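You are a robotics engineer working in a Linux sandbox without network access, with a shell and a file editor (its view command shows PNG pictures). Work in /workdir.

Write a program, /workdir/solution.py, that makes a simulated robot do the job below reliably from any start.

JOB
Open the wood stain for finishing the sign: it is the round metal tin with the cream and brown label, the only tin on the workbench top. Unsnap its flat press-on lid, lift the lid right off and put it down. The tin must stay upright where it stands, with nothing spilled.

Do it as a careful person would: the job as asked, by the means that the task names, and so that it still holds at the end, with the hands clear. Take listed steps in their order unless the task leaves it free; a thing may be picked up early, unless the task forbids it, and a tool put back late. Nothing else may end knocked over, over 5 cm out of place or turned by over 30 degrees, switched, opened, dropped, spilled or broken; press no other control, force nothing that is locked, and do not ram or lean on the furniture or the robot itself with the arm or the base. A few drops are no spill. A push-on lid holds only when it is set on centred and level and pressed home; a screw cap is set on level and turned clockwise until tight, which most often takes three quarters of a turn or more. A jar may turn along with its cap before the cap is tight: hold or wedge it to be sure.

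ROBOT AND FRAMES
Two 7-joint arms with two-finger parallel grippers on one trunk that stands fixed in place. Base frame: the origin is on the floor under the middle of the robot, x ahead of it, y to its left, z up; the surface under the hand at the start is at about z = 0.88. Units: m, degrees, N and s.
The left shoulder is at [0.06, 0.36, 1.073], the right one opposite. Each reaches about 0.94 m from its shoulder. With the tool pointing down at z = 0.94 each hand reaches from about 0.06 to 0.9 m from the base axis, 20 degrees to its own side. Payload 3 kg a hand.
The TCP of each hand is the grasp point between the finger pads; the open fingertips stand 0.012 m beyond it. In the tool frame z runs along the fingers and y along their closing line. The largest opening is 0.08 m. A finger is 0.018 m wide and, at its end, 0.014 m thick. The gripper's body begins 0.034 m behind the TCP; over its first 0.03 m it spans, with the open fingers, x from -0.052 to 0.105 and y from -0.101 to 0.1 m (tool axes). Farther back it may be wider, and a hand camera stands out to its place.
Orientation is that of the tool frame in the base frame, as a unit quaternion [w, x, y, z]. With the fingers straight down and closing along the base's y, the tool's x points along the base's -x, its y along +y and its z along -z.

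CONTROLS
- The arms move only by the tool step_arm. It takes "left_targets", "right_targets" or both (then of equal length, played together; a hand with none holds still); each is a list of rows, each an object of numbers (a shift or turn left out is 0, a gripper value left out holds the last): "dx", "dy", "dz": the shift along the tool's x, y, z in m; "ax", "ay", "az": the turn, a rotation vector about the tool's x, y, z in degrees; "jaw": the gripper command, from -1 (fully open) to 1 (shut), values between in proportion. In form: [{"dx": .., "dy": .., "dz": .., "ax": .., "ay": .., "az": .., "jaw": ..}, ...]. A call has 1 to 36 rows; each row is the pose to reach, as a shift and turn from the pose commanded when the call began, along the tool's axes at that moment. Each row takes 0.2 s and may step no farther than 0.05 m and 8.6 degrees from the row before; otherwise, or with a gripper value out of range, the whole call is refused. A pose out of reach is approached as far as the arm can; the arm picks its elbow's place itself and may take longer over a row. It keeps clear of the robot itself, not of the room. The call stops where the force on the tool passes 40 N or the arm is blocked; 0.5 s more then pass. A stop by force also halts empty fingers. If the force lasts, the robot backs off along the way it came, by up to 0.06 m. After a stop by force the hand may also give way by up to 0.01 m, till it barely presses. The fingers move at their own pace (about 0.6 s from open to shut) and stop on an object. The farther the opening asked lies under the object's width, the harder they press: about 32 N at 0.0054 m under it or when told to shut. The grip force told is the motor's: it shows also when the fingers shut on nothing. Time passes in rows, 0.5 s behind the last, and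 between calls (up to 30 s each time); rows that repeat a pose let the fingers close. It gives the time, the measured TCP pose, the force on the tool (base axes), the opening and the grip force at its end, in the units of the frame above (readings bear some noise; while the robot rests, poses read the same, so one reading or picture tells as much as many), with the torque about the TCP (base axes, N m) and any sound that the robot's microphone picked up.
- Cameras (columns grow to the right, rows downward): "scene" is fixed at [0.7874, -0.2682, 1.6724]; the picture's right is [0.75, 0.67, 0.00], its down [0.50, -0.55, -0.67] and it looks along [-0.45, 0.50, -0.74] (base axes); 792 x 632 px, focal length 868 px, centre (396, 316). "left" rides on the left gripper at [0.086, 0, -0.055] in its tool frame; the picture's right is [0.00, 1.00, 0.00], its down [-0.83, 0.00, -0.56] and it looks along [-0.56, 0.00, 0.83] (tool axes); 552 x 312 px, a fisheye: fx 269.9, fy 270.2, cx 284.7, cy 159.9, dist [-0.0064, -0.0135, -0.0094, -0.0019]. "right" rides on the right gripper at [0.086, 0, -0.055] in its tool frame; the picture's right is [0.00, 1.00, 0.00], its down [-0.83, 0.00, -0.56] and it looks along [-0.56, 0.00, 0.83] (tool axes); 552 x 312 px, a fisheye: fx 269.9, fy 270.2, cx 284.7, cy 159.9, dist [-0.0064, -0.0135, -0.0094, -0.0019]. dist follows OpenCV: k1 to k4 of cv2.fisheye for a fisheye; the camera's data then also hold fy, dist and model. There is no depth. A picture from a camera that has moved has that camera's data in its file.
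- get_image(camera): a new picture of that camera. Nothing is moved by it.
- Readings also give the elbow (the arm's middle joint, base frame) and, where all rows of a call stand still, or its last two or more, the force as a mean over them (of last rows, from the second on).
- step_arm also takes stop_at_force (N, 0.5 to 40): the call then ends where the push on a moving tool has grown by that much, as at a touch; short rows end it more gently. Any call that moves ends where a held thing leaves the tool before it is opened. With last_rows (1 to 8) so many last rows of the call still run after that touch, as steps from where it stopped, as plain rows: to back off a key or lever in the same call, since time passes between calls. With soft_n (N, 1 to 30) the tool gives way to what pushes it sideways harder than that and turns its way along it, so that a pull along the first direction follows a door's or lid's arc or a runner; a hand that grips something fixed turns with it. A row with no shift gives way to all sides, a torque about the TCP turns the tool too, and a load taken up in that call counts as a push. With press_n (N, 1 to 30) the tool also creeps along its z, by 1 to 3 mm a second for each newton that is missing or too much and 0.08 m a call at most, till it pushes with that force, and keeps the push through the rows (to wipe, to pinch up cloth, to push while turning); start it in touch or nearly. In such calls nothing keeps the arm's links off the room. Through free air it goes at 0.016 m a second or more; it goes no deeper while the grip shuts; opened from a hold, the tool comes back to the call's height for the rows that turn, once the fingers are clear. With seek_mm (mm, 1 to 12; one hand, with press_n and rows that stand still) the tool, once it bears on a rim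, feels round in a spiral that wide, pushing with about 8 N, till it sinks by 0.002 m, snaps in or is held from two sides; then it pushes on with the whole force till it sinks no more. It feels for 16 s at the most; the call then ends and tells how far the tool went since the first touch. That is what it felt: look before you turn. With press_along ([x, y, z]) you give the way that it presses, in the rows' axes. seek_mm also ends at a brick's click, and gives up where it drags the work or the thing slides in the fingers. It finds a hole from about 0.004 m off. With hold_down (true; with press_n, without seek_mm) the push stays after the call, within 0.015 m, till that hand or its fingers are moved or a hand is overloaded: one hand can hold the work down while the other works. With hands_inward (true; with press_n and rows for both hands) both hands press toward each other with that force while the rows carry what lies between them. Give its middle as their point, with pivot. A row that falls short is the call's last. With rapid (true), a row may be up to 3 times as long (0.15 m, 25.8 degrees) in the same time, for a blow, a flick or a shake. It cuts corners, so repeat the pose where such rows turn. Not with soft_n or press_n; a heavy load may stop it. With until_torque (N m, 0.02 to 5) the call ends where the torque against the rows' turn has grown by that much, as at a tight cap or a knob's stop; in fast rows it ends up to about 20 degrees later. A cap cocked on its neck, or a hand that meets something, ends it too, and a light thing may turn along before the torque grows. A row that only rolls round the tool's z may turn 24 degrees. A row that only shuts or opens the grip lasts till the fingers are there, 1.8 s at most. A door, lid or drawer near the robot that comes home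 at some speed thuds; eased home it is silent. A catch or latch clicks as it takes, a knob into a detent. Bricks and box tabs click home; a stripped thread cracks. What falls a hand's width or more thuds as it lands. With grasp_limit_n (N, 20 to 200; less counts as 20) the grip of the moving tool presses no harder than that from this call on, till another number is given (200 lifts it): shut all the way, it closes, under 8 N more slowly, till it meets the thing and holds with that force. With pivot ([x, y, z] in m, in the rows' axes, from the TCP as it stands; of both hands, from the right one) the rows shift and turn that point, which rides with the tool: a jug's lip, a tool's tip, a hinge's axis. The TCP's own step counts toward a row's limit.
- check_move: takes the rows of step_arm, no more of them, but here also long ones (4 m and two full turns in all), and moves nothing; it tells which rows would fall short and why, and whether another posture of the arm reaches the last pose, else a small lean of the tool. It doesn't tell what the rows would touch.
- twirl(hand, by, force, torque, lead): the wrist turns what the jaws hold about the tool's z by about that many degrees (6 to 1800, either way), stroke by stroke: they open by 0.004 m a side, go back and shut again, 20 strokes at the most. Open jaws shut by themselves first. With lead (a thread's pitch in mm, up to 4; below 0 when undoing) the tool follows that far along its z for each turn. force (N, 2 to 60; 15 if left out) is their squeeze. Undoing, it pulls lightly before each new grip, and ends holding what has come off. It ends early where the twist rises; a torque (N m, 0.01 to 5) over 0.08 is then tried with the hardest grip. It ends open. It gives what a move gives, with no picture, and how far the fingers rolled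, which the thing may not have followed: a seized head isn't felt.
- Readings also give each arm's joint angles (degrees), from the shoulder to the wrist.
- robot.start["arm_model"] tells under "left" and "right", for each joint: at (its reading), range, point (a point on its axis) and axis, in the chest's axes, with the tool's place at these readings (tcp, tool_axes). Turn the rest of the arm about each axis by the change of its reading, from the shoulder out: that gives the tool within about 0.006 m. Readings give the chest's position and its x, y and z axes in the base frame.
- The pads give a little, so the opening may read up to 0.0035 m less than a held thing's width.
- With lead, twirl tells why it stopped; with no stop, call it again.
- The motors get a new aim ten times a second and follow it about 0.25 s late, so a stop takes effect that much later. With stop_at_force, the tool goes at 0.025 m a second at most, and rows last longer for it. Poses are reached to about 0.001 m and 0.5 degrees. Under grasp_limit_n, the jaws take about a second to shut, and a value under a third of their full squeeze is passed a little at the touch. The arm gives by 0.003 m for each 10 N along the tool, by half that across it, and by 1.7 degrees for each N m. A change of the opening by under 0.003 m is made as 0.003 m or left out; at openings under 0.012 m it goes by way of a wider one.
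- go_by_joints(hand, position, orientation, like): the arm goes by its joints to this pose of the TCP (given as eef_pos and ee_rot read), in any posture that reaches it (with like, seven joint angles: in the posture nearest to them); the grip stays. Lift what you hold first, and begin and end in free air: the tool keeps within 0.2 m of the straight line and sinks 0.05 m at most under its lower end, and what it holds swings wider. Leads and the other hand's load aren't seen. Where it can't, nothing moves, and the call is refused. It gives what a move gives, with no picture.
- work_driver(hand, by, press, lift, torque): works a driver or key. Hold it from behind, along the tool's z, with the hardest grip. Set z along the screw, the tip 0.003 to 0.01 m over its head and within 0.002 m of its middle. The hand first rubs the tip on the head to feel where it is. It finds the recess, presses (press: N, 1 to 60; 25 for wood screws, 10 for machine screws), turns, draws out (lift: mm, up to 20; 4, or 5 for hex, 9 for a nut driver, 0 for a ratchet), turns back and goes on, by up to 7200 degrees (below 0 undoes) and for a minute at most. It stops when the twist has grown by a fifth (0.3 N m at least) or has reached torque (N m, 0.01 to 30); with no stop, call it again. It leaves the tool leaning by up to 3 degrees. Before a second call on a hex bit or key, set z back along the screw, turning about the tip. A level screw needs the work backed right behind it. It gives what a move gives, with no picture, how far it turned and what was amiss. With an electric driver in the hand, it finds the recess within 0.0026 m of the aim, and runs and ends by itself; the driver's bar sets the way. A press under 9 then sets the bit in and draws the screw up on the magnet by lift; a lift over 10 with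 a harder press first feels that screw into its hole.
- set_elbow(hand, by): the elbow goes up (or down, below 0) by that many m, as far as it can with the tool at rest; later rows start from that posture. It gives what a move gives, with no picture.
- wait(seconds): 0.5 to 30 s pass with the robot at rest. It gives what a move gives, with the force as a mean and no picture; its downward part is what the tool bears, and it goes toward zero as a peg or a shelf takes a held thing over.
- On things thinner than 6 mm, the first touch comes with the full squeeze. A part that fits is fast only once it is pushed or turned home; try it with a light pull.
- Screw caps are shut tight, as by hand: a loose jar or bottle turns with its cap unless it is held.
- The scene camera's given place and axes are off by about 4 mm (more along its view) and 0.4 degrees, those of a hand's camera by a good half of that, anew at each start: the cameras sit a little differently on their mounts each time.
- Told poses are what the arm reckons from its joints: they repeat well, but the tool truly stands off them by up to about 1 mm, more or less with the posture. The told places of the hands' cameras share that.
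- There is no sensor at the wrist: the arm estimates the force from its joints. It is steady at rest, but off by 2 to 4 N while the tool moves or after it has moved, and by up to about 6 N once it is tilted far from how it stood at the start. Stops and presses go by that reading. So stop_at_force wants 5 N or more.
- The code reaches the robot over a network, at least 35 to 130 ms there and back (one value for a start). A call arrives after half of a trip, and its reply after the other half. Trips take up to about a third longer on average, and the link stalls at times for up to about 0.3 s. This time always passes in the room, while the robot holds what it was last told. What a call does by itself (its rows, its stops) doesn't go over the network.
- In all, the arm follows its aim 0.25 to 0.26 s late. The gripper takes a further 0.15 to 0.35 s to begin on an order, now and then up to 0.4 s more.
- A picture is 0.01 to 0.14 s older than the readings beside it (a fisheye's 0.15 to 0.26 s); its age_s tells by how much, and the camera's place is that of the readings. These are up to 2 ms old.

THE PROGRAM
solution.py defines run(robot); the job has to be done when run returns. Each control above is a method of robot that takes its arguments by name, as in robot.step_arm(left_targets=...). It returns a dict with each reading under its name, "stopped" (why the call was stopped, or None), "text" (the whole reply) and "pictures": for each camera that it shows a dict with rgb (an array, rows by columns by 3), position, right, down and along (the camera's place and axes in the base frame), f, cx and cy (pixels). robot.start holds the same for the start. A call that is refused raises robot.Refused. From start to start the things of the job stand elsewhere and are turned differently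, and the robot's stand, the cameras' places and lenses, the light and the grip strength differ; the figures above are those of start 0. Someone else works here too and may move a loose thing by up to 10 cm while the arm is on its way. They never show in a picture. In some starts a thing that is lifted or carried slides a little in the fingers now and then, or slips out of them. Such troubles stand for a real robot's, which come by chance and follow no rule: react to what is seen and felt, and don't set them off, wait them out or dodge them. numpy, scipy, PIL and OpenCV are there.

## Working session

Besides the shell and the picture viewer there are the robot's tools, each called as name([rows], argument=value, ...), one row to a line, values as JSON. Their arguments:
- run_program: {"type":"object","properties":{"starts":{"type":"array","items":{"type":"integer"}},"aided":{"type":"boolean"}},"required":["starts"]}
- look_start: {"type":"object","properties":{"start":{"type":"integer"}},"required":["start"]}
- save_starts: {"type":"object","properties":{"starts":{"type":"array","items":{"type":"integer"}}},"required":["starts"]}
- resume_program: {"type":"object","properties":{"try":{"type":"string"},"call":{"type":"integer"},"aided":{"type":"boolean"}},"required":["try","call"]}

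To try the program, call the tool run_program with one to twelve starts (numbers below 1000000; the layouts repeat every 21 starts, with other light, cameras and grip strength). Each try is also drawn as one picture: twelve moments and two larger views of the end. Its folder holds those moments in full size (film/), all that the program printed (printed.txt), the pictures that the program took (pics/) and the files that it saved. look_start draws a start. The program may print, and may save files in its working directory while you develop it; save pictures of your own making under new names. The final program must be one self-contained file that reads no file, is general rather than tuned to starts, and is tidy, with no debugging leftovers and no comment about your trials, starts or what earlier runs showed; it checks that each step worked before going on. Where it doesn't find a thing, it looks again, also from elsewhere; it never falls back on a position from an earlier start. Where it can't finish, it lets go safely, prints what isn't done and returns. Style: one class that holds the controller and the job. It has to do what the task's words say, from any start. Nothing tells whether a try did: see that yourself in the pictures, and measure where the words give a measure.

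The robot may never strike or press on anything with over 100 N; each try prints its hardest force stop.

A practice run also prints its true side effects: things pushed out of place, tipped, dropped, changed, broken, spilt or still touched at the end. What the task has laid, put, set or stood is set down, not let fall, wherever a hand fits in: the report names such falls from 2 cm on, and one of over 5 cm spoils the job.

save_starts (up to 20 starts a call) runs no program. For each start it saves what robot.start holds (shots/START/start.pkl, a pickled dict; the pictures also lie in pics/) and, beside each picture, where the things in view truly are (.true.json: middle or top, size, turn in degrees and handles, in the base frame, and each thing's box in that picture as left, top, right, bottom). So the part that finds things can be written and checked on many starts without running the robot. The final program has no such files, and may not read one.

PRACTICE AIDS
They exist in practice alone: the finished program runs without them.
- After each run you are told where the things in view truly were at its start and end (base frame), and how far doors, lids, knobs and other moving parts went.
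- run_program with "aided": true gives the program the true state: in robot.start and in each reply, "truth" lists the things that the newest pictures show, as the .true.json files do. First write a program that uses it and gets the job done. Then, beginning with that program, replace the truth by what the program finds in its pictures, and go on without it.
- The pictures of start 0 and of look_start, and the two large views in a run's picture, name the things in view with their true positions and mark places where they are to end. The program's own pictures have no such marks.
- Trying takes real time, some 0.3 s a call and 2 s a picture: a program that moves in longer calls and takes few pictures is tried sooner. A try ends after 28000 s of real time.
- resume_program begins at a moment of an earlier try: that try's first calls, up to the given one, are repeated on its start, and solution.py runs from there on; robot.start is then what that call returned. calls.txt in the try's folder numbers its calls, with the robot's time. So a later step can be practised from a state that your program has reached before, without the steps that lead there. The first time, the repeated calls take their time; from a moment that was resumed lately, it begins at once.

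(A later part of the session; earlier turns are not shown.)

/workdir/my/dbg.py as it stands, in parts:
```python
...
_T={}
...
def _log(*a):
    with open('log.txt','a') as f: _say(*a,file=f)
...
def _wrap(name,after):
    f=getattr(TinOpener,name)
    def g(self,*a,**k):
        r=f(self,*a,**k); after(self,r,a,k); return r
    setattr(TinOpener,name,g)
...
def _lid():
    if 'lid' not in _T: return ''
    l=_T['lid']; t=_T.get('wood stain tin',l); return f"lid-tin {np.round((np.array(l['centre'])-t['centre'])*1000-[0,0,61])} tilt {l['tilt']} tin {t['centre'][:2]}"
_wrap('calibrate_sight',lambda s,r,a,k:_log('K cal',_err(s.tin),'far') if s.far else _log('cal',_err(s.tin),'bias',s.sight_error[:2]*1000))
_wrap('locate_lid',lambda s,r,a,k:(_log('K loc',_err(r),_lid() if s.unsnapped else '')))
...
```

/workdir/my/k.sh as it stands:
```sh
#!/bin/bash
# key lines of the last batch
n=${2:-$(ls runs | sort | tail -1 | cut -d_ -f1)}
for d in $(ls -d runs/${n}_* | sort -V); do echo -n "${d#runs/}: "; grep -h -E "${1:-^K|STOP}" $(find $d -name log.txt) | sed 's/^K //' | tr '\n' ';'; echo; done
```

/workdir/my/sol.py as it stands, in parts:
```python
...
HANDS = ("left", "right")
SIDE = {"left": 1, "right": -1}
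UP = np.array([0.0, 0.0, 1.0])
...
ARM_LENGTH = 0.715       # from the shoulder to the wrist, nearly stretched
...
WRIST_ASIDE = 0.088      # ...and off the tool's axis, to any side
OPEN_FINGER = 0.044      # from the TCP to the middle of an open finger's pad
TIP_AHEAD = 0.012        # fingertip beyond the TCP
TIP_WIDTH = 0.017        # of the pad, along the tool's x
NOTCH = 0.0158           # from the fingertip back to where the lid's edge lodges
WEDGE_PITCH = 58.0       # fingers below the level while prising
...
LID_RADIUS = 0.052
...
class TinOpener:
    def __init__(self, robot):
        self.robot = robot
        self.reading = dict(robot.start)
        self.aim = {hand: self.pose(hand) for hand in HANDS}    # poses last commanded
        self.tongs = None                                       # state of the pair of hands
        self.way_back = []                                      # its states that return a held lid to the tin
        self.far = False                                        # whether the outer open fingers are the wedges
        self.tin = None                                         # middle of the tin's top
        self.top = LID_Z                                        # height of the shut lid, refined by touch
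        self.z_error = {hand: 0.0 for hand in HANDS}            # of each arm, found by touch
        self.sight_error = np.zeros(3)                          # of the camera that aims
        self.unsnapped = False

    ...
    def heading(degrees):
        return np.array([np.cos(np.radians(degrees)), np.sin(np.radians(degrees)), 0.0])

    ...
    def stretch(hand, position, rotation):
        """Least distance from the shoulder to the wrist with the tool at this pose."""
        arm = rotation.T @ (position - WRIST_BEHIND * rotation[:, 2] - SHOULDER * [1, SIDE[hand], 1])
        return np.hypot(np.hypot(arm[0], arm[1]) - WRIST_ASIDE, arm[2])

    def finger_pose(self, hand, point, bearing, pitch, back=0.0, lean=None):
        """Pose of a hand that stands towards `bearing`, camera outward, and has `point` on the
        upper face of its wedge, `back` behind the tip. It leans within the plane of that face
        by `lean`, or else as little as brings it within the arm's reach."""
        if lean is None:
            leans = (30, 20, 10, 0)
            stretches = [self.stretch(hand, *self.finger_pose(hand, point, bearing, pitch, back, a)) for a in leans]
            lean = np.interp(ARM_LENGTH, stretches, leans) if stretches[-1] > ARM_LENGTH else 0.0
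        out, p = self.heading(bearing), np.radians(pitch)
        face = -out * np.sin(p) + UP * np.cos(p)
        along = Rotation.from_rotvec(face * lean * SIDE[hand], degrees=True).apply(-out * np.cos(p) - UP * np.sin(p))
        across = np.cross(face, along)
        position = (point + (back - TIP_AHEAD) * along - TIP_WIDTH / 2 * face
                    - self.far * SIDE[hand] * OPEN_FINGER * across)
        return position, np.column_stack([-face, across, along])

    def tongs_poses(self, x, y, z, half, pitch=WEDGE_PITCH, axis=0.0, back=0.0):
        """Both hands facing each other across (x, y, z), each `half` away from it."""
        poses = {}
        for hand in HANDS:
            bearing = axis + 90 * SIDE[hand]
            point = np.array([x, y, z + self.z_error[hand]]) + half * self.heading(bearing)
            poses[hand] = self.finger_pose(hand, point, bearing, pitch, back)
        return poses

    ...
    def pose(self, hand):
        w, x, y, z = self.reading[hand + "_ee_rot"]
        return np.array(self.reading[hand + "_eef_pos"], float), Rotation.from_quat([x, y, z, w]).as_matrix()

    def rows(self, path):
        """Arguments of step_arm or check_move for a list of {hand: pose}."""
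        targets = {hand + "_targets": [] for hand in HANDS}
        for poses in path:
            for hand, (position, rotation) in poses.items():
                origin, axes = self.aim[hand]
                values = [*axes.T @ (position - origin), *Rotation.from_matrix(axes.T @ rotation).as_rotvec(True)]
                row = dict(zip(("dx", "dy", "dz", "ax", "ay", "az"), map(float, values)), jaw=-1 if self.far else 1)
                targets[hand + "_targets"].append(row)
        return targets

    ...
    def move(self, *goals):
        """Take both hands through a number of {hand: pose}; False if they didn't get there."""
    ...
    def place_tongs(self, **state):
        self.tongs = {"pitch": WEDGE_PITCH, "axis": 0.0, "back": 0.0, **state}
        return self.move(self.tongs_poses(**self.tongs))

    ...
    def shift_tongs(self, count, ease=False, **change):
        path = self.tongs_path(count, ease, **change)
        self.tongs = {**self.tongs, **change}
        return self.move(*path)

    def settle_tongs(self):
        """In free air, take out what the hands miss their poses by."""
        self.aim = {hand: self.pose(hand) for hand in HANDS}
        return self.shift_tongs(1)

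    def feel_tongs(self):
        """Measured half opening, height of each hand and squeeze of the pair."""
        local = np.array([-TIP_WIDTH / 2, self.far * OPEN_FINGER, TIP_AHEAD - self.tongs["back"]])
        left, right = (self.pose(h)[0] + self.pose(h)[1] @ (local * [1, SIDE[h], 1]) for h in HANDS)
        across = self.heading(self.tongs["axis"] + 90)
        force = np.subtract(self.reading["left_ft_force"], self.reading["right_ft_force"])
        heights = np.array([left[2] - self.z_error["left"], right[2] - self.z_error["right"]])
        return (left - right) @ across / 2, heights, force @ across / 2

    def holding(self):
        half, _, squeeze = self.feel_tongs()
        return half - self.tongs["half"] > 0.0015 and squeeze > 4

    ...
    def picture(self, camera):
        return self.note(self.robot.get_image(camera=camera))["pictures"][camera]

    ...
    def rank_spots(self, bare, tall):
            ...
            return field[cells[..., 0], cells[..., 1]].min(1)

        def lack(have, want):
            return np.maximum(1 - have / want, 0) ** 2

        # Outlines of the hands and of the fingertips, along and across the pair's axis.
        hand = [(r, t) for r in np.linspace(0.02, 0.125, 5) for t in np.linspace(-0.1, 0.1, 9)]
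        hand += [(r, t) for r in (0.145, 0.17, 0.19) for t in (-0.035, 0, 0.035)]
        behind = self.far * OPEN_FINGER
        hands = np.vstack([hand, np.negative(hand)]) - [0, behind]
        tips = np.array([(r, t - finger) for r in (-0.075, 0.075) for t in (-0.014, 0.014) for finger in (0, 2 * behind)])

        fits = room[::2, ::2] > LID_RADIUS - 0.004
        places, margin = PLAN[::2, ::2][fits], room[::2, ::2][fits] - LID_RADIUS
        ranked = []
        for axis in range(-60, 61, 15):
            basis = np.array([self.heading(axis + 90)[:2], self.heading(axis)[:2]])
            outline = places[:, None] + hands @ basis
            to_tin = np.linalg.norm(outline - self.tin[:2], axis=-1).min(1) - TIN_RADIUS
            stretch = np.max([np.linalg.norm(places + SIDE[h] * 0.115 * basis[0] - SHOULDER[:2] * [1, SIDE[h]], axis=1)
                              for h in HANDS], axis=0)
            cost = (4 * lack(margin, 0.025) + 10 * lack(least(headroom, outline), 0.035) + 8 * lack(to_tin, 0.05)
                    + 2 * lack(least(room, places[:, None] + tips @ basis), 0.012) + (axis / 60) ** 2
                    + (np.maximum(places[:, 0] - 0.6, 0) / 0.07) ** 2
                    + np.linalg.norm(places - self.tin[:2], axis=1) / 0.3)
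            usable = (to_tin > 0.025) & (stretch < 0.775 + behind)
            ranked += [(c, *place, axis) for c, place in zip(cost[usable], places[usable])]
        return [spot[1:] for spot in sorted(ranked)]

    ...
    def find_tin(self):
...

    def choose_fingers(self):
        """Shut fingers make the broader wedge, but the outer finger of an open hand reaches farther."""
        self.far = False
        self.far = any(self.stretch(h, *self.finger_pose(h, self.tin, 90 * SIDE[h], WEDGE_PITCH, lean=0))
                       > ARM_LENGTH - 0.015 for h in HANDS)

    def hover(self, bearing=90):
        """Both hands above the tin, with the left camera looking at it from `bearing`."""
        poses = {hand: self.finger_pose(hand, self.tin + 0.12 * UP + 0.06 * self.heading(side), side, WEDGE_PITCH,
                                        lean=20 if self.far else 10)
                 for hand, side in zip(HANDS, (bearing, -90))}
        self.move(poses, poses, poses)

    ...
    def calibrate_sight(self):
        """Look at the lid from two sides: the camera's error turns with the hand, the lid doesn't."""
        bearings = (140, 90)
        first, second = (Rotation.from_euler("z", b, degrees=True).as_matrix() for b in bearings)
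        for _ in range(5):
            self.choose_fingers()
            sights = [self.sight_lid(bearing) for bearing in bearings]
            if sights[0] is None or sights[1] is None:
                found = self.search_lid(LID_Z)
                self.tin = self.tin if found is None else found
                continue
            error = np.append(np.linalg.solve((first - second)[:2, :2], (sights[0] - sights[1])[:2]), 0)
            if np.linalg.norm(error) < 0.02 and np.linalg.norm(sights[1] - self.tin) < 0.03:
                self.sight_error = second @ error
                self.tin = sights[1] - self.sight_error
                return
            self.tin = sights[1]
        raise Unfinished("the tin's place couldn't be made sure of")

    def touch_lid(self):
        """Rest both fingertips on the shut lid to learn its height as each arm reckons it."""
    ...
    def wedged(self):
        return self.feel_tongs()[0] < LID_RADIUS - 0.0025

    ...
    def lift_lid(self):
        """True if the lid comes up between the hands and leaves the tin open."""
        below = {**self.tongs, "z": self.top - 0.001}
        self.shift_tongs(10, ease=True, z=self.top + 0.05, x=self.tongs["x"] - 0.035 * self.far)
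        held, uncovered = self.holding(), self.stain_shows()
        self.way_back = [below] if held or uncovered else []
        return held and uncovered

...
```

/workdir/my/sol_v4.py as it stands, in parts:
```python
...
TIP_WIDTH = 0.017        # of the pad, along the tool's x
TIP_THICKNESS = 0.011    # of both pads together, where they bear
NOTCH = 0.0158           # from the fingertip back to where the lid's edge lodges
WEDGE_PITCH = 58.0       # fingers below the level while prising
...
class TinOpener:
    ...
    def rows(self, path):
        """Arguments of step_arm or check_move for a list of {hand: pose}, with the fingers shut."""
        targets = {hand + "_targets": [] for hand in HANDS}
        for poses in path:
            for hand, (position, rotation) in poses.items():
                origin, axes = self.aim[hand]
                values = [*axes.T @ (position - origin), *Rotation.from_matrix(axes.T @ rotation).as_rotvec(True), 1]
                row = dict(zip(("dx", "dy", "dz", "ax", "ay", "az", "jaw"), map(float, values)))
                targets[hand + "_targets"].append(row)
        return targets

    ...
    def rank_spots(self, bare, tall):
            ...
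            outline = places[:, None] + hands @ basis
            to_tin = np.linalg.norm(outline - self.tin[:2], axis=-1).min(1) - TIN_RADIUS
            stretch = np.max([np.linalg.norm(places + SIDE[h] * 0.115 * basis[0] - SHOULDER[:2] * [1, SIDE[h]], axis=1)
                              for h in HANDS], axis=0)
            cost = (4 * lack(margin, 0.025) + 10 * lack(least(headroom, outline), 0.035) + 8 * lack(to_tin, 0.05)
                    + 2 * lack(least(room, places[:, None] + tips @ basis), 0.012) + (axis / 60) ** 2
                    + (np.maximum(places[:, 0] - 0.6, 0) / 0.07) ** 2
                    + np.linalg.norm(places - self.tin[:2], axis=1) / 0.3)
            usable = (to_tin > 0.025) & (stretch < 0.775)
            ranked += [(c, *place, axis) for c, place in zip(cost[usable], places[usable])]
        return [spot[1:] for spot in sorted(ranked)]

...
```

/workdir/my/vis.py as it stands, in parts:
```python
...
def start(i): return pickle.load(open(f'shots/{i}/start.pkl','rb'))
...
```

```bash
cd /workdir && cat my/e23.py | tail -n +9 | cut -c1-260; for d in runs/02[5-7]_* runs/029_* runs/031_*; do grep -l -i "slid\|drag" $d/printed.txt 2>/dev/null; done | head
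```

```text
        q=corner(d,'left',c)-c; print(t,'r %.1f z %.1f H %.0f'%(q@n*1000,q[2]*1000,np.array(d.last['left_ft_force'])@n),rel(d))
    d.move(left=fpose(c+hv(bl)*0.1+[-0.05,0,1.1],bl,P),right=fpose(c+hv(br)*0.1+[-0.05,0,1.1],br,P),jaw={'left':1,'right':1-GAP/0.04})
    d.move(left=fpose(c+n*0.065+Z(1.0),bl,P),right=fpose(c+hv(br)*(rb+0.015)+Z(0.99),br,P))
    d.move(left=fpose(c+n*0.057+Z(0.9983),bl,P),right=fpose(c+hv(br)*(rb+0.002)+Z(0.99),br,P),n=3,hold=2); st('free')
    go(0.0025,0.9983,n=6,hold=1); go(0.0025,0.996,n=2,hold=1); go(0.005,0.9963,n=2,hold=1); st('seat')
    for o in np.arange(0.006,0.0175,0.0015):
        r=go(o,0.997,hold=1)
        if r['stopped'] or 'pop' in r['text']: break
    st(('POP' if 'pop' in r['text'] else 'NOPOP')+' %.4f'%o)
    if 'pop' not in r['text']: return
    d.move(left=fpose(c+n*0.06+Z(0.998),bl,P),right=fpose(c+hv(br)*(rb+0.01)+Z(0.99),br,P),n=12,hold=1); st('out')
    l=np.array(d.truth['lid']['centre']); l[2]=0; c=np.array(d.truth['wood stain tin']['centre']); c[2]=0
    d.move(left=fpose(c+n*0.06+Z(1.04),bl,P),right=fpose(c+hv(-90)*0.13+[-0.06,0,1.04],-90,P))
    bd=130; zl=1.0005+0.017*np.cos(np.radians(P)); off=-hv(bd)*0.017*np.sin(np.radians(P))
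    d.move(left=fpose(l+off+Z(zl+0.01),bd,P),jaw=1)
    d.move(left=fpose(l+off+Z(zl+0.001),bd,P),n=3)
    goal=c+[-0.036,0,0]
    d.move(left=fpose(l+(goal-l)*0.15+off+Z(zl-0.0017),bd,P),n=3)
    d.move(left=fpose(goal+off+Z(zl-0.0017),bd,P),n=10,hold=1); print(d.last['left_ft_force']); st('drag')
    d.move(left=fpose(goal+off+Z(zl+0.02),bd,P),n=3); st('up')
    l=np.array(d.truth['lid']['centre'])
    p=Pair(d,x=l[0]-0.006,y=l[1],z=1.03,dist=0.07,P=56); p.st['toe']=4
    d.move(right=fpose(l*[1,1,0]+hv(-90)*0.13+[-0.02,0,1.03],-90,P),left=fpose(l*[1,1,0]+hv(90)*0.08+[-0.02,0,1.03],90,P),jaw=1)
    p.goto(); p.go(z=0.9945,dist=0.06,n=4,hold=2); wshow(d,l,'free')
    p.go(dist=0.050,n=5); p.say('under'); p.go(dist=0.044,z=1.0,n=4); p.say('ramp'); p.go(dist=0.037,z=1.002,n=3); p.say('sq')
    p.go(z=1.04,x=l[0]-0.02,n=8); p.say('up')
runs/025_start17/printed.txt
runs/025_start4/printed.txt
```

```bash
cd /workdir && head -8 my/e23.py | cut -c1-260; for d in runs/025_*; do echo $d; cut -c1-170 $d/printed.txt; done
```

```text
def run(robot):
    d=Dev(robot)
    c=np.array(d.truth['lid']['centre']); c[2]=0
    P=58; TP=15; TB=14; GAP=0.066; rb=np.sqrt(0.0525**2-(GAP/2)**2)
    bl=90+TP; br=-90-TB; n=hv(bl)
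    def go(o,z,zb=0.990,**k): return d.move(left=fpose(c+n*(0.052-o)+Z(z),bl,P),right=fpose(c+hv(br)*rb+n*o+Z(zb),br,P),**k)
    def st(t,pic=True):
        if pic: d.pic('left')
runs/025_start17
free r 57.3 z 998.3 H 1 tin [0.866, 0.011, 0.938] t0 lid rel [0. 0. 0.] tilt 0
seat r 51.3 z 997.9 H 9 tin [0.866, 0.011, 0.938] t0 lid rel [0. 0. 0.] tilt 0
POP 0.0090 r 47.3 z 1001.3 H 11 tin [0.867, 0.012, 0.939] t0 lid rel [-1. -4.  0.] tilt 2
out r 60.0 z 998.4 H -0 tin [0.865, 0.013, 0.938] t0 lid rel [-1. -5.  0.] tilt 0
[1.4, -0.1, 2.6]
drag r -3.6 z 1010.5 H -0 tin [0.865, 0.013, 0.938] t0 lid rel [-26.  -1.   0.] tilt 0
up r -3.8 z 1029.4 H -0 tin [0.865, 0.013, 0.938] t0 lid rel [-27.  -1.   0.] tilt 0
[free] l x=-6.0 r=59.5 z=994.9 F=[1.1, 0.9, 0.8] | r x=-6.2 r=60.4 z=994.4 F=[2.4, 0.7, 1.4] | half=59.92 
under half 50.2 H 0 dz 0.4 lid [6. 1. 5.] tilt 1 z 0.999
ramp half 45.5 H 3 dz 0.4 lid [ 8.  1. 11.] tilt 1 z 1.011
sq half 44.0 H 12 dz 1.7 lid [ 8.  2. 13.] tilt 4 z 1.015
up half 44.0 H 12 dz 1.0 lid [ 8.  2. 12.] tilt 4 z 1.053
runs/025_start38
free r 57.2 z 998.2 H 1 tin [0.866, 0.011, 0.938] t0 lid rel [0. 0. 0.] tilt 0
seat r 52.9 z 996.8 H 13 tin [0.866, 0.012, 0.938] t0 lid rel [0. 0. 0.] tilt 0
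NOPOP 0.0165 r 44.9 z 1003.2 H 20 tin [0.867, 0.015, 0.939] t0 lid rel [ 2. -4. -1.] tilt 1
runs/025_start4
free r 57.1 z 998.6 H 0 tin [0.599, -0.029, 0.938] t0 lid rel [0. 0. 0.] tilt 0
seat r 51.9 z 997.7 H 13 tin [0.6, -0.029, 0.938] t0 lid rel [0. 0. 0.] tilt 0
POP 0.0120 r 45.8 z 1001.6 H 16 tin [0.602, -0.028, 0.939] t0 lid rel [ 1. -4.  0.] tilt 2
out r 60.1 z 998.2 H 1 tin [0.6, -0.026, 0.938] t0 lid rel [ 1. -4.  1.] tilt 1
[2.2, 0.6, 6.7]
drag r -4.0 z 1010.5 H 0 tin [0.579, -0.027, 0.938] t0 lid rel [ 0. -5.  1.] tilt 1
up r -3.6 z 1029.3 H 1 tin [0.579, -0.027, 0.938] t0 lid rel [ 0. -5.  1.] tilt 1
[free] l x=-6.6 r=60.4 z=994.7 F=[-0.3, 0.4, 1.4] | r x=-5.4 r=60.2 z=994.0 F=[-0.7, -1.3, 1.7] | half=60.28 
under half 53.0 H 8 dz 1.0 lid [ 7. -4.  6.] tilt 1 z 1.0
ramp half 49.3 H 11 dz 3.3 lid [10. -1.  2.] tilt 4 z 1.002
sq half 45.9 H 19 dz 4.6 lid [11.  3. -0.] tilt 6 z 1.003
up half 37.1 H 1 dz 0.4 lid [ 22.  -8. -40.] tilt 1 z 1.0
```

```bash
cd /workdir && cat > my/g2.py <<'EOF'

# ---- experiment: repeated pops
import sys
rng=np.random.default_rng(1)
def TR(s):
    s.picture('left')
    return np.array(_T['wood stain tin']['centre']),np.array(_T['lid']['centre']),_T['lid']['tilt']
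def mid(s):
    local = np.array([-TIP_WIDTH / 2, s.far * OPEN_FINGER, TIP_AHEAD])
    l,r=(s.pose(h)[0] + s.pose(h)[1] @ (local * [1, SIDE[h], 1]) for h in HANDS)
    return (l+r)/2
def resnap(s):
    for k in range(3):
        t,l,tilt=TR(s)
        if abs(l[2]-0.999)>0.003 or tilt>5: return False
        d=(l-t)[:2]
        if np.linalg.norm(d)>0.0016:
            if abs(d[0])>0.0016 and not s.far0: axis=np.clip(np.degrees(np.arctan(-d[0]/(d[1]+1e-6))),-50,50)
            else: axis=0.0
            s.place_tongs(x=t[0],y=t[1],z=s.top+0.03,half=0.06+np.linalg.norm(d),axis=axis)
            s.shift_tongs(4,z=s.top-0.0027); s.settle_tongs(); s.shift_tongs(12,half=0.0505); s.shift_tongs(3,half=0.06); s.shift_tongs(3,z=s.top+0.03)
            t,l,tilt=TR(s); d=(l-t)[:2]
        s.snap=False
        s.place_tongs(x=l[0],y=l[1],z=s.top+0.03,half=0.012)
        s.shift_tongs(3,z=s.top+0.01); s.settle_tongs()
        if np.linalg.norm(d)>0.0016:
            s.shift_tongs(2,z=s.top+0.0078); s.shift_tongs(6,x=t[0],y=t[1]); s.shift_tongs(2,z=s.top+0.011)
            t,l,tilt=TR(s); d=(l-t)[:2]
        if np.linalg.norm(d)<0.0035: s.shift_tongs(5,z=s.top+0.001)
        s.shift_tongs(3,z=s.top+0.04)
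        if s.snap: s.unsnapped=False; return True
    _log('G nosnap',d*1000); return False
def _n2(s,r,a,k):
    if any('heard' in l and 'snap' in l for l in r['text'].splitlines()): s.snap=True
_wrap('note',_n2)
def pop(s,name,far,pitch,axis,zc,ahead=0):
    s.far=far
    t,l,_=TR(s); top=s.top; e=rng.uniform(-1,1,2)*[0.001,0.002]
    s.place_tongs(x=t[0]+e[0]+ahead,y=t[1]+e[1],z=top+0.03,half=0.07,axis=axis,pitch=pitch)
    s.shift_tongs(4,z=top-0.003,half=0.058); s.settle_tongs(); s.shift_tongs(6,half=0.0495)
    s.shift_tongs(2, z=top - 0.005); s.shift_tongs(2, z=top - 0.0047, half=LID_RADIUS - 0.005)
    for o in np.arange(0.006,0.025,0.002):
        _,z,H=s.feel_tongs()
        if not s.shift_tongs(1,z=top-zc,half=LID_RADIUS-o) or s.wedged() or s.feel_tongs()[2]>30: break
    h=s.feel_tongs()[0]
    s.shift_tongs(3, z=top - 0.002, half=LID_RADIUS - 0.014)
    t2,l,tilt=TR(s); d=(l[:2]-mid(s)[:2])*1000
    out=f"G {name} z{(z[0]-top)*1000:.1f}/{(z[1]-top)*1000:.1f} H{H:.0f} h{h*1000:.0f} L{d[0]:.0f},{d[1]:.0f} t{tilt}"
    if np.linalg.norm(t2-t)>0.005: out+=f" TIN{np.linalg.norm(t2-t)*1000:.0f}"
    if not s.unsnapped: out+=' NOPOP'
    elif abs(d[1])<7 and tilt<15 and l[2]>1.004:
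        x=s.tongs['x']; s.shift_tongs(8,ease=True,z=top+0.02,x=x-0.02*s.far0)
        out+=' ok' if s.holding() else ' LOST'
        if s.holding(): s.shift_tongs(8,ease=True,z=top-0.002,x=t2[0]-d[0]/1000,y=t2[1])
    else: out+=' SIDE'
    _log(out)
    s.shift_tongs(14,half=0.058); s.shift_tongs(3,z=top+0.04,half=0.07)
    s.far=s.far0
    return not s.unsnapped or resnap(s)
def run(robot):
    s=TinOpener(robot); s.find_tin(); s.calibrate_sight(); s.touch_lid(); s.far0=s.far
    k=int(abs(robot.start['pictures']['scene']['f'])*100)
    for i in range(NPOP):
        if not pop(s,*SETS[(i+k)%len(SETS)]): _log('G end',_lid()); break
    s.shift_tongs(3,z=s.top+0.05,half=0.07)
EOF
cat > my/sets.py <<'EOF'
NPOP=10
SETS=[('A',True,58,-11,0.004),('B',True,65,-11,0.004),('C',True,65,0,0.004),('D',False,65,0,0.006,0.002),('E',True,58,-11,0.0065)]
EOF
cat my/sol.py my/dbg.py my/g2.py my/sets.py > solution.py; python -c "import solution"
```

```text
(no output)
```

run_program(starts=[17,38,59], aided=true)

```text
start 17: the program ran to its end; ended at 233 s after 186 calls; force stops 0; side effects: none; picture: runs/041_start17/film.png
truly, at the start (base frame, m): wood stain tin middle [0.866, 0.011, 0.938], turned -45.0 degrees; index card middle [0.559, -0.332, 0.881], turned -131.0 degrees; rubber stamp middle [0.658, -0.431, 0.919], turned -135.0 degrees; pencil middle [0.686, -0.12, 0.884], turned -123.0 degrees; steel parts dish middle [0.439, -0.495, 0.901], turned -45.0 degrees; paint brush middle [0.803, -0.152, 0.888], turned -140.0 degrees; lid middle [0.866, 0.011, 0.999], turned -45.0 degrees; right workbench drawer middle [0.663, -0.28, 0.759], slid to 0.0 (shut 0.0, open 0.385)
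truly, at the end (base frame, m): wood stain tin middle [0.888, 0.016, 0.938], turned -45.0 degrees; lid middle [0.879, 0.016, 0.999], turned -44.0 degrees; paint brush middle [0.803, -0.152, 0.888], turned -140.0 degrees; stirring rod middle [0.859, -0.208, 0.883], turned -130.0 degrees; pencil middle [0.686, -0.12, 0.884], turned -123.0 degrees; double-sided sign middle [1.032, 0.13, 0.886], turned -133.0 degrees; paper cup middle [0.923, -0.357, 0.936], turned -45.0 degrees; glue bottle middle [1.202, -0.183, 0.967], turned -135.0 degrees; index card middle [0.559, -0.332, 0.881], turned -131.0 degrees; rubber stamp middle [0.658, -0.431, 0.919], turned -135.0 degrees
truly, parts that move: right workbench drawer slides from 0 (shut) to 385 (open) mm: 0 at the start, 0 to 0 on the way, 0 at the end

start 38: the program ran to its end; ended at 100 s after 76 calls; force stops 0; side effects: none; picture: runs/041_start38/film.png
truly, at the start (base frame, m): wood stain tin middle [0.866, 0.011, 0.938], turned -45.0 degrees; index card middle [0.559, -0.332, 0.881], turned -131.0 degrees; lid middle [0.866, 0.011, 0.999], turned -45.0 degrees; pencil middle [0.686, -0.12, 0.884], turned -123.0 degrees; rubber stamp middle [0.658, -0.431, 0.919], turned -135.0 degrees; paint brush middle [0.803, -0.152, 0.888], turned -140.0 degrees
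truly, at the end (base frame, m): wood stain tin middle [0.866, 0.012, 0.938], turned -45.0 degrees; lid middle [0.855, 0.014, 0.999], turned -42.0 degrees; paint brush middle [0.803, -0.152, 0.888], turned -140.0 degrees; pencil middle [0.686, -0.12, 0.884], turned -123.0 degrees; stirring rod middle [0.859, -0.209, 0.883], turned -130.0 degrees; double-sided sign middle [1.032, 0.13, 0.886], turned -133.0 degrees; paper cup middle [0.923, -0.357, 0.936], turned -45.0 degrees; index card middle [0.559, -0.332, 0.881], turned -131.0 degrees; glue bottle middle [1.202, -0.184, 0.967], turned -135.0 degrees; rubber stamp middle [0.658, -0.431, 0.919], turned -135.0 degrees
truly, parts that move: right workbench drawer slides from 0 (shut) to 385 (open) mm: 0 at the start, 0 to 0 on the way, 0 at the end

start 59: the program ran to its end; ended at 241 s after 189 calls; force stops 0; side effects: none; picture: runs/041_start59/film.png
truly, at the start (base frame, m): wood stain tin middle [0.866, 0.011, 0.938], turned -45.0 degrees; index card middle [0.559, -0.332, 0.881], turned -131.0 degrees; rubber stamp middle [0.658, -0.431, 0.919], turned -135.0 degrees; pencil middle [0.686, -0.12, 0.884], turned -123.0 degrees; paint brush middle [0.803, -0.152, 0.888], turned -140.0 degrees; steel parts dish middle [0.438, -0.495, 0.901], turned -45.0 degrees; stirring rod middle [0.859, -0.209, 0.883], turned -130.0 degrees; lid middle [0.866, 0.011, 0.999], turned -45.0 degrees
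truly, at the end (base frame, m): wood stain tin middle [0.859, 0.022, 0.938], turned -42.0 degrees; lid middle [0.784, 0.041, 0.927], turned -33.0 degrees; paint brush middle [0.803, -0.152, 0.888], turned -140.0 degrees; pencil middle [0.686, -0.12, 0.884], turned -123.0 degrees; stirring rod middle [0.859, -0.209, 0.883], turned -130.0 degrees; double-sided sign middle [1.032, 0.13, 0.886], turned -133.0 degrees; paper cup middle [0.923, -0.357, 0.936], turned -45.0 degrees; index card middle [0.559, -0.332, 0.881], turned -131.0 degrees; rubber stamp middle [0.658, -0.431, 0.919], turned -135.0 degrees
truly, parts that move: right workbench drawer slides from 0 (shut) to 385 (open) mm: 0 at the start, 0 to 0 on the way, 0 at the end
```

```bash
cd /workdir && my/k.sh '^G|STOP|reach'
```

```text
041_start17: G A z-3.1/-3.6 H19 h44 L2,13 t31 SIDE;G B z-4.8/-2.5 H26 h44 L19,-1 t8 TIN15 ok;G C z-2.7/-2.9 H29 h51 L-9,0 t0 NOPOP;G D z-2.0/-3.1 H28 h51 L-1,1 t0 TIN9 NOPOP;G E z-2.0/-6.3 H20 h47 L-16,7 t4 SIDE;G nosnap [-9.  0.];G end lid-tin [-9.  0.  0.] tilt 0 tin [0.888, 0.016];
041_start38: G A z-3.6/-3.7 H19 h47 L-4,-3 t7 LOST;G nosnap [-11.   2.];G end lid-tin [-11.   2.   0.] tilt 0 tin [0.866, 0.012];
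041_start59: G A z-3.6/-3.8 H17 h46 L-3,-7 t24 SIDE;G B z-3.1/-3.8 H29 h51 L-9,2 t0 NOPOP;G C z-2.3/-2.6 H30 h51 L-7,6 t2 NOPOP;G D z-2.0/-3.0 H28 h51 L-9,0 t0 NOPOP;G E z-2.1/-6.0 H22 h47 L-13,2 t11 TIN7 SIDE;G A z-4.0/-4.0 H23 h42 L-4,5 t6 LOST;G end lid-tin [-75.  19. -72.] tilt 63 tin [0.859, 0.022];
```

```bash
cd /workdir && cp my/sol.py my/sol_v5_open.py && python - <<'EOF'
s=open('my/sol.py').read()
def rep(a,b):
    global s
    assert s.count(a)==1,(a,s.count(a))
    s=s.replace(a,b)
rep("""OPEN_FINGER = 0.044      # from the TCP to the middle of an open finger's pad
""","")
rep("""NOTCH = 0.0158 ""","""TIP_THICKNESS = 0.011    # of both pads together, where they bear
NOTCH = 0.0158 """)
rep("""        self.far = False                                        # whether the outer open fingers are the wedges
""","")
a=s.index("    def finger_pose"); b=s.index("    def tongs_poses")
s=s[:a]+'''    def finger_pose(self, hand, point, bearing, pitch, back=0.0, lean=None):
        """Pose of a hand that stands towards `bearing`, camera outward, and has `point` on the upper
        face of its shut fingers, `back` behind their tip. Within the plane of that face it leans
        towards the robot by `lean`, or else as little as brings it within the arm's reach."""
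        if lean is None:
            lean = self.lean_needed(hand, point, bearing, pitch, back)
        out, p = self.heading(bearing), np.radians(pitch)
        face = -out * np.sin(p) + UP * np.cos(p)
        along = Rotation.from_rotvec(face * lean * SIDE[hand], degrees=True).apply(-out * np.cos(p) - UP * np.sin(p))
        corner = TIP_THICKNESS / 2 * np.tan(np.radians(lean))    # a leaning tip leads with one corner
        position = point + (back - TIP_AHEAD - corner) * along - TIP_WIDTH / 2 * face
        return position, np.column_stack([-face, np.cross(face, along), along])

    def lean_needed(self, hand, *place):
        leans = (30, 20, 10, 0)
        return np.interp(ARM_LENGTH, [self.stretch(hand, *self.finger_pose(hand, *place, a)) for a in leans], leans)

'''+s[b:]
rep(", jaw=-1 if self.far else 1)",", jaw=1)")
rep("""{hand: pose}.\"\"\"
        targets""","""{hand: pose}, with the fingers shut.\"\"\"
        targets""")
a=s.index("    def feel_tongs"); b=s.index("    def holding")
s=s[:a]+'''    def feel_tongs(self):
        """Measured half opening, height of each hand and squeeze of the pair."""
        asked = self.tongs_poses(**self.tongs)
        left, right = (self.pose(hand)[0] - asked[hand][0] for hand in HANDS)
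        across = self.heading(self.tongs["axis"] + 90)
        force = np.subtract(self.reading["left_ft_force"], self.reading["right_ft_force"])
        return (self.tongs["half"] + (left - right) @ across / 2, self.tongs["z"] + np.array([left[2], right[2]]),
                force @ across / 2)

'''+s[b:]
a=s.index("    def choose_fingers"); b=s.index("    def hover")
s=s[:a]+'''    def lean_at_tin(self):
        return max(self.lean_needed(hand, self.tin, 90 * SIDE[hand], WEDGE_PITCH, 0.0) for hand in HANDS)

'''+s[b:]
rep("lean=20 if self.far else 10)","lean=12 + 1.3 * self.lean_at_tin())")
s=s.replace("            self.choose_fingers()\n","")
rep(" - 0.035 * self.far"," - 0.0055 * self.lean_at_tin()")
rep("""        behind = self.far * OPEN_FINGER
        hands = np.vstack([hand, np.negative(hand)]) - [0, behind]
        tips = np.array([(r, t - finger) for r in (-0.075, 0.075) for t in (-0.014, 0.014) for finger in (0, 2 * behind)])
""","""        hands = np.vstack([hand, np.negative(hand)])
        tips = np.array([(r, t) for r in (-0.075, 0.075) for t in (-0.014, 0.014)])
""")
rep("(stretch < 0.775 + behind)","(stretch < 0.775)")
assert 'self.far' not in s
open('my/sol.py','w').write(s)
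d=open('my/dbg.py').read()
d=d.replace("'far') if s.far","'lean%.0f'%s.lean_at_tin()) if s.lean_at_tin()")
open('my/dbg.py','w').write(d)
EOF
cat > my/g2.py <<'EOF'

# ---- experiment: repeated pops
rng=np.random.default_rng(1)
def TR(s):
    s.picture('left')
    return np.array(_T['wood stain tin']['centre']),np.array(_T['lid']['centre']),_T['lid']['tilt']
def nudge(s,t,d):
    b=np.degrees(np.arctan2(d[1],d[0])); 
    if abs(b)<50: return
    h='left' if b>0 else 'right'; o='right' if b>0 else 'left'
    bb=np.clip(abs(b),60,160)*np.sign(b); u=s.heading(bb); n=np.linalg.norm(d)
    def P(r,z): return {h:s.finger_pose(h,np.array([t[0],t[1],s.top+z+s.z_error[h]])+r*u,bb,58),o:s.finger_pose(o,np.array([t[0]-0.03,t[1]+0.1*SIDE[o],s.top+0.05]),90*SIDE[o],58)}
    s.move(P(0.06+n,0.04)); s.move(P(0.06+n,-0.0022),P(0.06+n,-0.0022)); s.aim={k:s.pose(k) for k in HANDS}
    s.move(*[P(r,-0.0022) for r in np.linspace(0.06+n,0.0515,10)],P(0.0515,-0.0022),P(0.06,-0.002),P(0.06,0.04))
def resnap(s):
    for k in range(4):
        t,l,tilt=TR(s)
        if abs(l[2]-0.999)>0.003 or tilt>5: return False
        d=(l-t)[:2]
        if np.linalg.norm(d)>0.0016: nudge(s,t,d); t,l,tilt=TR(s); d=(l-t)[:2]
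        if np.linalg.norm(d)<0.0031:
            s.snap=False
            s.place_tongs(x=l[0],y=l[1],z=s.top+0.03,half=0.012)
            s.shift_tongs(3,z=s.top+0.011); s.shift_tongs(5,z=s.top+0.001); s.shift_tongs(3,z=s.top+0.04)
            if s.snap: s.unsnapped=False; return True
    _log('G nosnap',d*1000); return False
def _n2(s,r,a,k):
    if any('heard' in l and 'snap' in l for l in r['text'].splitlines()): s.snap=True
_wrap('note',_n2)
def pop(s,name,pitch,axis,zc,ahead=0):
    t,l,_=TR(s); top=s.top; e=rng.uniform(-1,1,2)*[0.001,0.002]
    s.place_tongs(x=t[0]+e[0]+ahead,y=t[1]+e[1],z=top+0.03,half=0.07,axis=axis,pitch=pitch)
    s.shift_tongs(4,z=top-0.003,half=0.058); s.settle_tongs(); s.shift_tongs(6,half=0.0495)
    s.shift_tongs(2, z=top - 0.005); s.shift_tongs(2, z=top - 0.0047, half=LID_RADIUS - 0.005)
    for o in np.arange(0.006,0.025,0.002):
        _,z,H=s.feel_tongs()
        if not s.shift_tongs(1,z=top-zc,half=LID_RADIUS-o) or s.wedged() or s.feel_tongs()[2]>30: break
    h=s.feel_tongs()[0]
    s.shift_tongs(3, z=top - 0.002, half=LID_RADIUS - 0.014)
    t2,l,tilt=TR(s); d=(l[:2]-[s.tongs['x'],s.tongs['y']])*1000
    out=f"G {name} z{(z[0]-top)*1000:.1f}/{(z[1]-top)*1000:.1f} H{H:.0f} h{h*1000:.0f} L{d[0]:.0f},{d[1]:.0f} t{tilt}"
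    if np.linalg.norm(t2-t)>0.005: out+=f" TIN{(t2-t)[0]*1000:.0f}"
    if not s.unsnapped: out+=' NOPOP'
    elif abs(d[1])<8 and tilt<18 and l[2]>1.004:
        x=s.tongs['x']; s.shift_tongs(8,ease=True,z=top+0.012,x=x-0.002*s.lean_at_tin())
        out+=' ok' if s.holding() else ' LOST'
        if s.holding(): s.shift_tongs(8,ease=True,z=top-0.002,x=t2[0]-d[0]/1000,y=t2[1])
    else: out+=' SIDE'
    _log(out)
    s.shift_tongs(14,half=0.058); s.shift_tongs(3,z=top+0.04,half=0.07)
    return not s.unsnapped or resnap(s)
def run(robot):
    s=TinOpener(robot); s.find_tin(); s.calibrate_sight(); s.touch_lid()
    k=int(abs(robot.start['pictures']['scene']['f'])*100)
    for i in range(NPOP):
        if not pop(s,*SETS[(i+k)%len(SETS)]): _log('G end',_lid()); break
    s.shift_tongs(3,z=s.top+0.05,half=0.07)
EOF
cat > my/sets.py <<'EOF'
NPOP=9
SETS=[('F',58,-11.25,0.004,0),('G',58,-11.25,0.006,0.003),('H',58,0,0.0065,0.002)]
EOF
cat my/sol.py my/dbg.py my/g2.py my/sets.py > solution.py; python -c "import solution"
```

```text
(no output)
```

run_program(starts=[17,38,59], aided=true)

```text
start 17: the program ran to its end; ended at 267 s after 204 calls; force stops 0; side effects: none; picture: runs/042_start17/film.png
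truly, at the start (base frame, m): wood stain tin middle [0.866, 0.011, 0.938], turned -45.0 degrees; index card middle [0.559, -0.332, 0.881], turned -131.0 degrees; rubber stamp middle [0.658, -0.431, 0.919], turned -135.0 degrees; pencil middle [0.686, -0.12, 0.884], turned -123.0 degrees; steel parts dish middle [0.439, -0.495, 0.901], turned -45.0 degrees; paint brush middle [0.803, -0.152, 0.888], turned -140.0 degrees; lid middle [0.866, 0.011, 0.999], turned -45.0 degrees; right workbench drawer middle [0.663, -0.28, 0.759], slid to 0.0 (shut 0.0, open 0.385)
truly, at the end (base frame, m): wood stain tin middle [0.895, 0.016, 0.938], turned -36.0 degrees; lid middle [0.895, 0.015, 0.999], turned -36.0 degrees; paint brush middle [0.803, -0.152, 0.888], turned -140.0 degrees; stirring rod middle [0.859, -0.208, 0.883], turned -130.0 degrees; double-sided sign middle [1.032, 0.13, 0.886], turned -133.0 degrees; pencil middle [0.686, -0.12, 0.884], turned -123.0 degrees; glue bottle middle [1.202, -0.183, 0.967], turned -135.0 degrees
truly, parts that move: right workbench drawer slides from 0 (shut) to 385 (open) mm: 0 at the start, 0 to 0 on the way, 0 at the end; left workbench drawer slides from 0 (shut) to 385 (open) mm: 0 at the start, 0 to 0 on the way, 0 at the end

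start 38: the program ran to its end; ended at 83 s after 59 calls; force stops 0; side effects: stain tin/cap on the floor; picture: runs/042_start38/film.png
truly, at the start (base frame, m): wood stain tin middle [0.866, 0.011, 0.938], turned -45.0 degrees; index card middle [0.559, -0.332, 0.881], turned -131.0 degrees; lid middle [0.866, 0.011, 0.999], turned -45.0 degrees; pencil middle [0.686, -0.12, 0.884], turned -123.0 degrees; rubber stamp middle [0.658, -0.431, 0.919], turned -135.0 degrees; paint brush middle [0.803, -0.152, 0.888], turned -140.0 degrees
truly, at the end (base frame, m): wood stain tin middle [0.88, 0.015, 0.938], turned -32.0 degrees; paint brush middle [0.803, -0.152, 0.888], turned -140.0 degrees; stirring rod middle [0.859, -0.209, 0.883], turned -130.0 degrees; double-sided sign middle [1.032, 0.13, 0.886], turned -133.0 degrees; pencil middle [0.686, -0.12, 0.884], turned -123.0 degrees; paper cup middle [0.923, -0.357, 0.936], turned -45.0 degrees; glue bottle middle [1.202, -0.184, 0.967], turned -135.0 degrees; index card middle [0.559, -0.332, 0.881], turned -131.0 degrees; rubber stamp middle [0.658, -0.431, 0.919], turned -135.0 degrees

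start 59: the program ran to its end; ended at 183 s after 133 calls; force stops 0; side effects: none; picture: runs/042_start59/film.png
truly, at the start (base frame, m): wood stain tin middle [0.866, 0.011, 0.938], turned -45.0 degrees; index card middle [0.559, -0.332, 0.881], turned -131.0 degrees; rubber stamp middle [0.658, -0.431, 0.919], turned -135.0 degrees; pencil middle [0.686, -0.12, 0.884], turned -123.0 degrees; paint brush middle [0.803, -0.152, 0.888], turned -140.0 degrees; steel parts dish middle [0.438, -0.495, 0.901], turned -45.0 degrees; stirring rod middle [0.859, -0.209, 0.883], turned -130.0 degrees; lid middle [0.866, 0.011, 0.999], turned -45.0 degrees
truly, at the end (base frame, m): wood stain tin middle [0.874, 0.006, 0.938], turned -44.0 degrees; lid middle [0.875, 0.0, 1.008], turned -77.0 degrees; paint brush middle [0.803, -0.152, 0.888], turned -140.0 degrees; stirring rod middle [0.859, -0.209, 0.883], turned -130.0 degrees; pencil middle [0.686, -0.12, 0.884], turned -123.0 degrees; double-sided sign middle [1.032, 0.13, 0.886], turned -133.0 degrees; paper cup middle [0.923, -0.357, 0.936], turned -45.0 degrees; glue bottle middle [1.202, -0.184, 0.967], turned -135.0 degrees; index card middle [0.559, -0.332, 0.881], turned -131.0 degrees; rubber stamp middle [0.658, -0.431, 0.919], turned -135.0 degrees
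truly, parts that move: right workbench drawer slides from 0 (shut) to 385 (open) mm: 0 at the start, 0 to 0 on the way, 0 at the end
```

```bash
cd /workdir && my/k.sh '^G|STOP|K touch'; grep -c "out of reach" runs/042*/log.txt
```

```text
042_start17: touch True 1001.6;G F z-2.3/-4.9 H18 h47 L2,-1 t11 TIN4 ok;G G z-2.4/-4.8 H19 h46 L-0,2 t4 ok;G H z-2.4/-7.2 H24 h46 L4,0 t6 TIN12 ok;G F z-1.1/-2.8 H28 h50 L1,0 t1 NOPOP;G G z-1.4/-3.1 H30 h50 L-1,2 t0 NOPOP;G H z-2.6/-3.2 H30 h50 L0,1 t0 NOPOP;G F z-1.9/-0.4 H8 h49 L2,-1 t0 NOPOP;G G z-4.8/-1.2 H11 h49 L5,-2 t1 TIN8 NOPOP;G H z-1.7/-5.8 H28 h50 L3,0 t0 NOPOP;
042_start38: touch True 1001.5;G F z-3.0/-4.4 H18 h46 L9,1 t4 ok;G G z-2.9/-4.2 H22 h43 L6,-11 t30 TIN10 SIDE;G end lid-tin [-189.   83. -162.] tilt 69 tin [0.88, 0.015];
042_start59: touch True 1002.1;G F z-2.6/-4.5 H19 h44 L18,2 t10 TIN5 ok;G G z-1.9/-4.5 H18 h47 L8,-1 t3 ok;G H z-3.2/-4.4 H20 h47 L4,0 t5 TIN6 ok;G F z-0.9/0.8 H15 h48 L1,-1 t1 NOPOP;G G z-1.1/-4.6 H23 h46 L1,-3 t15 LOST;G end lid-tin [ 1. -6.  9.] tilt 34 tin [0.874, 0.006];
runs/042_start17/log.txt:0
runs/042_start38/log.txt:0
runs/042_start59/log.txt:0
```

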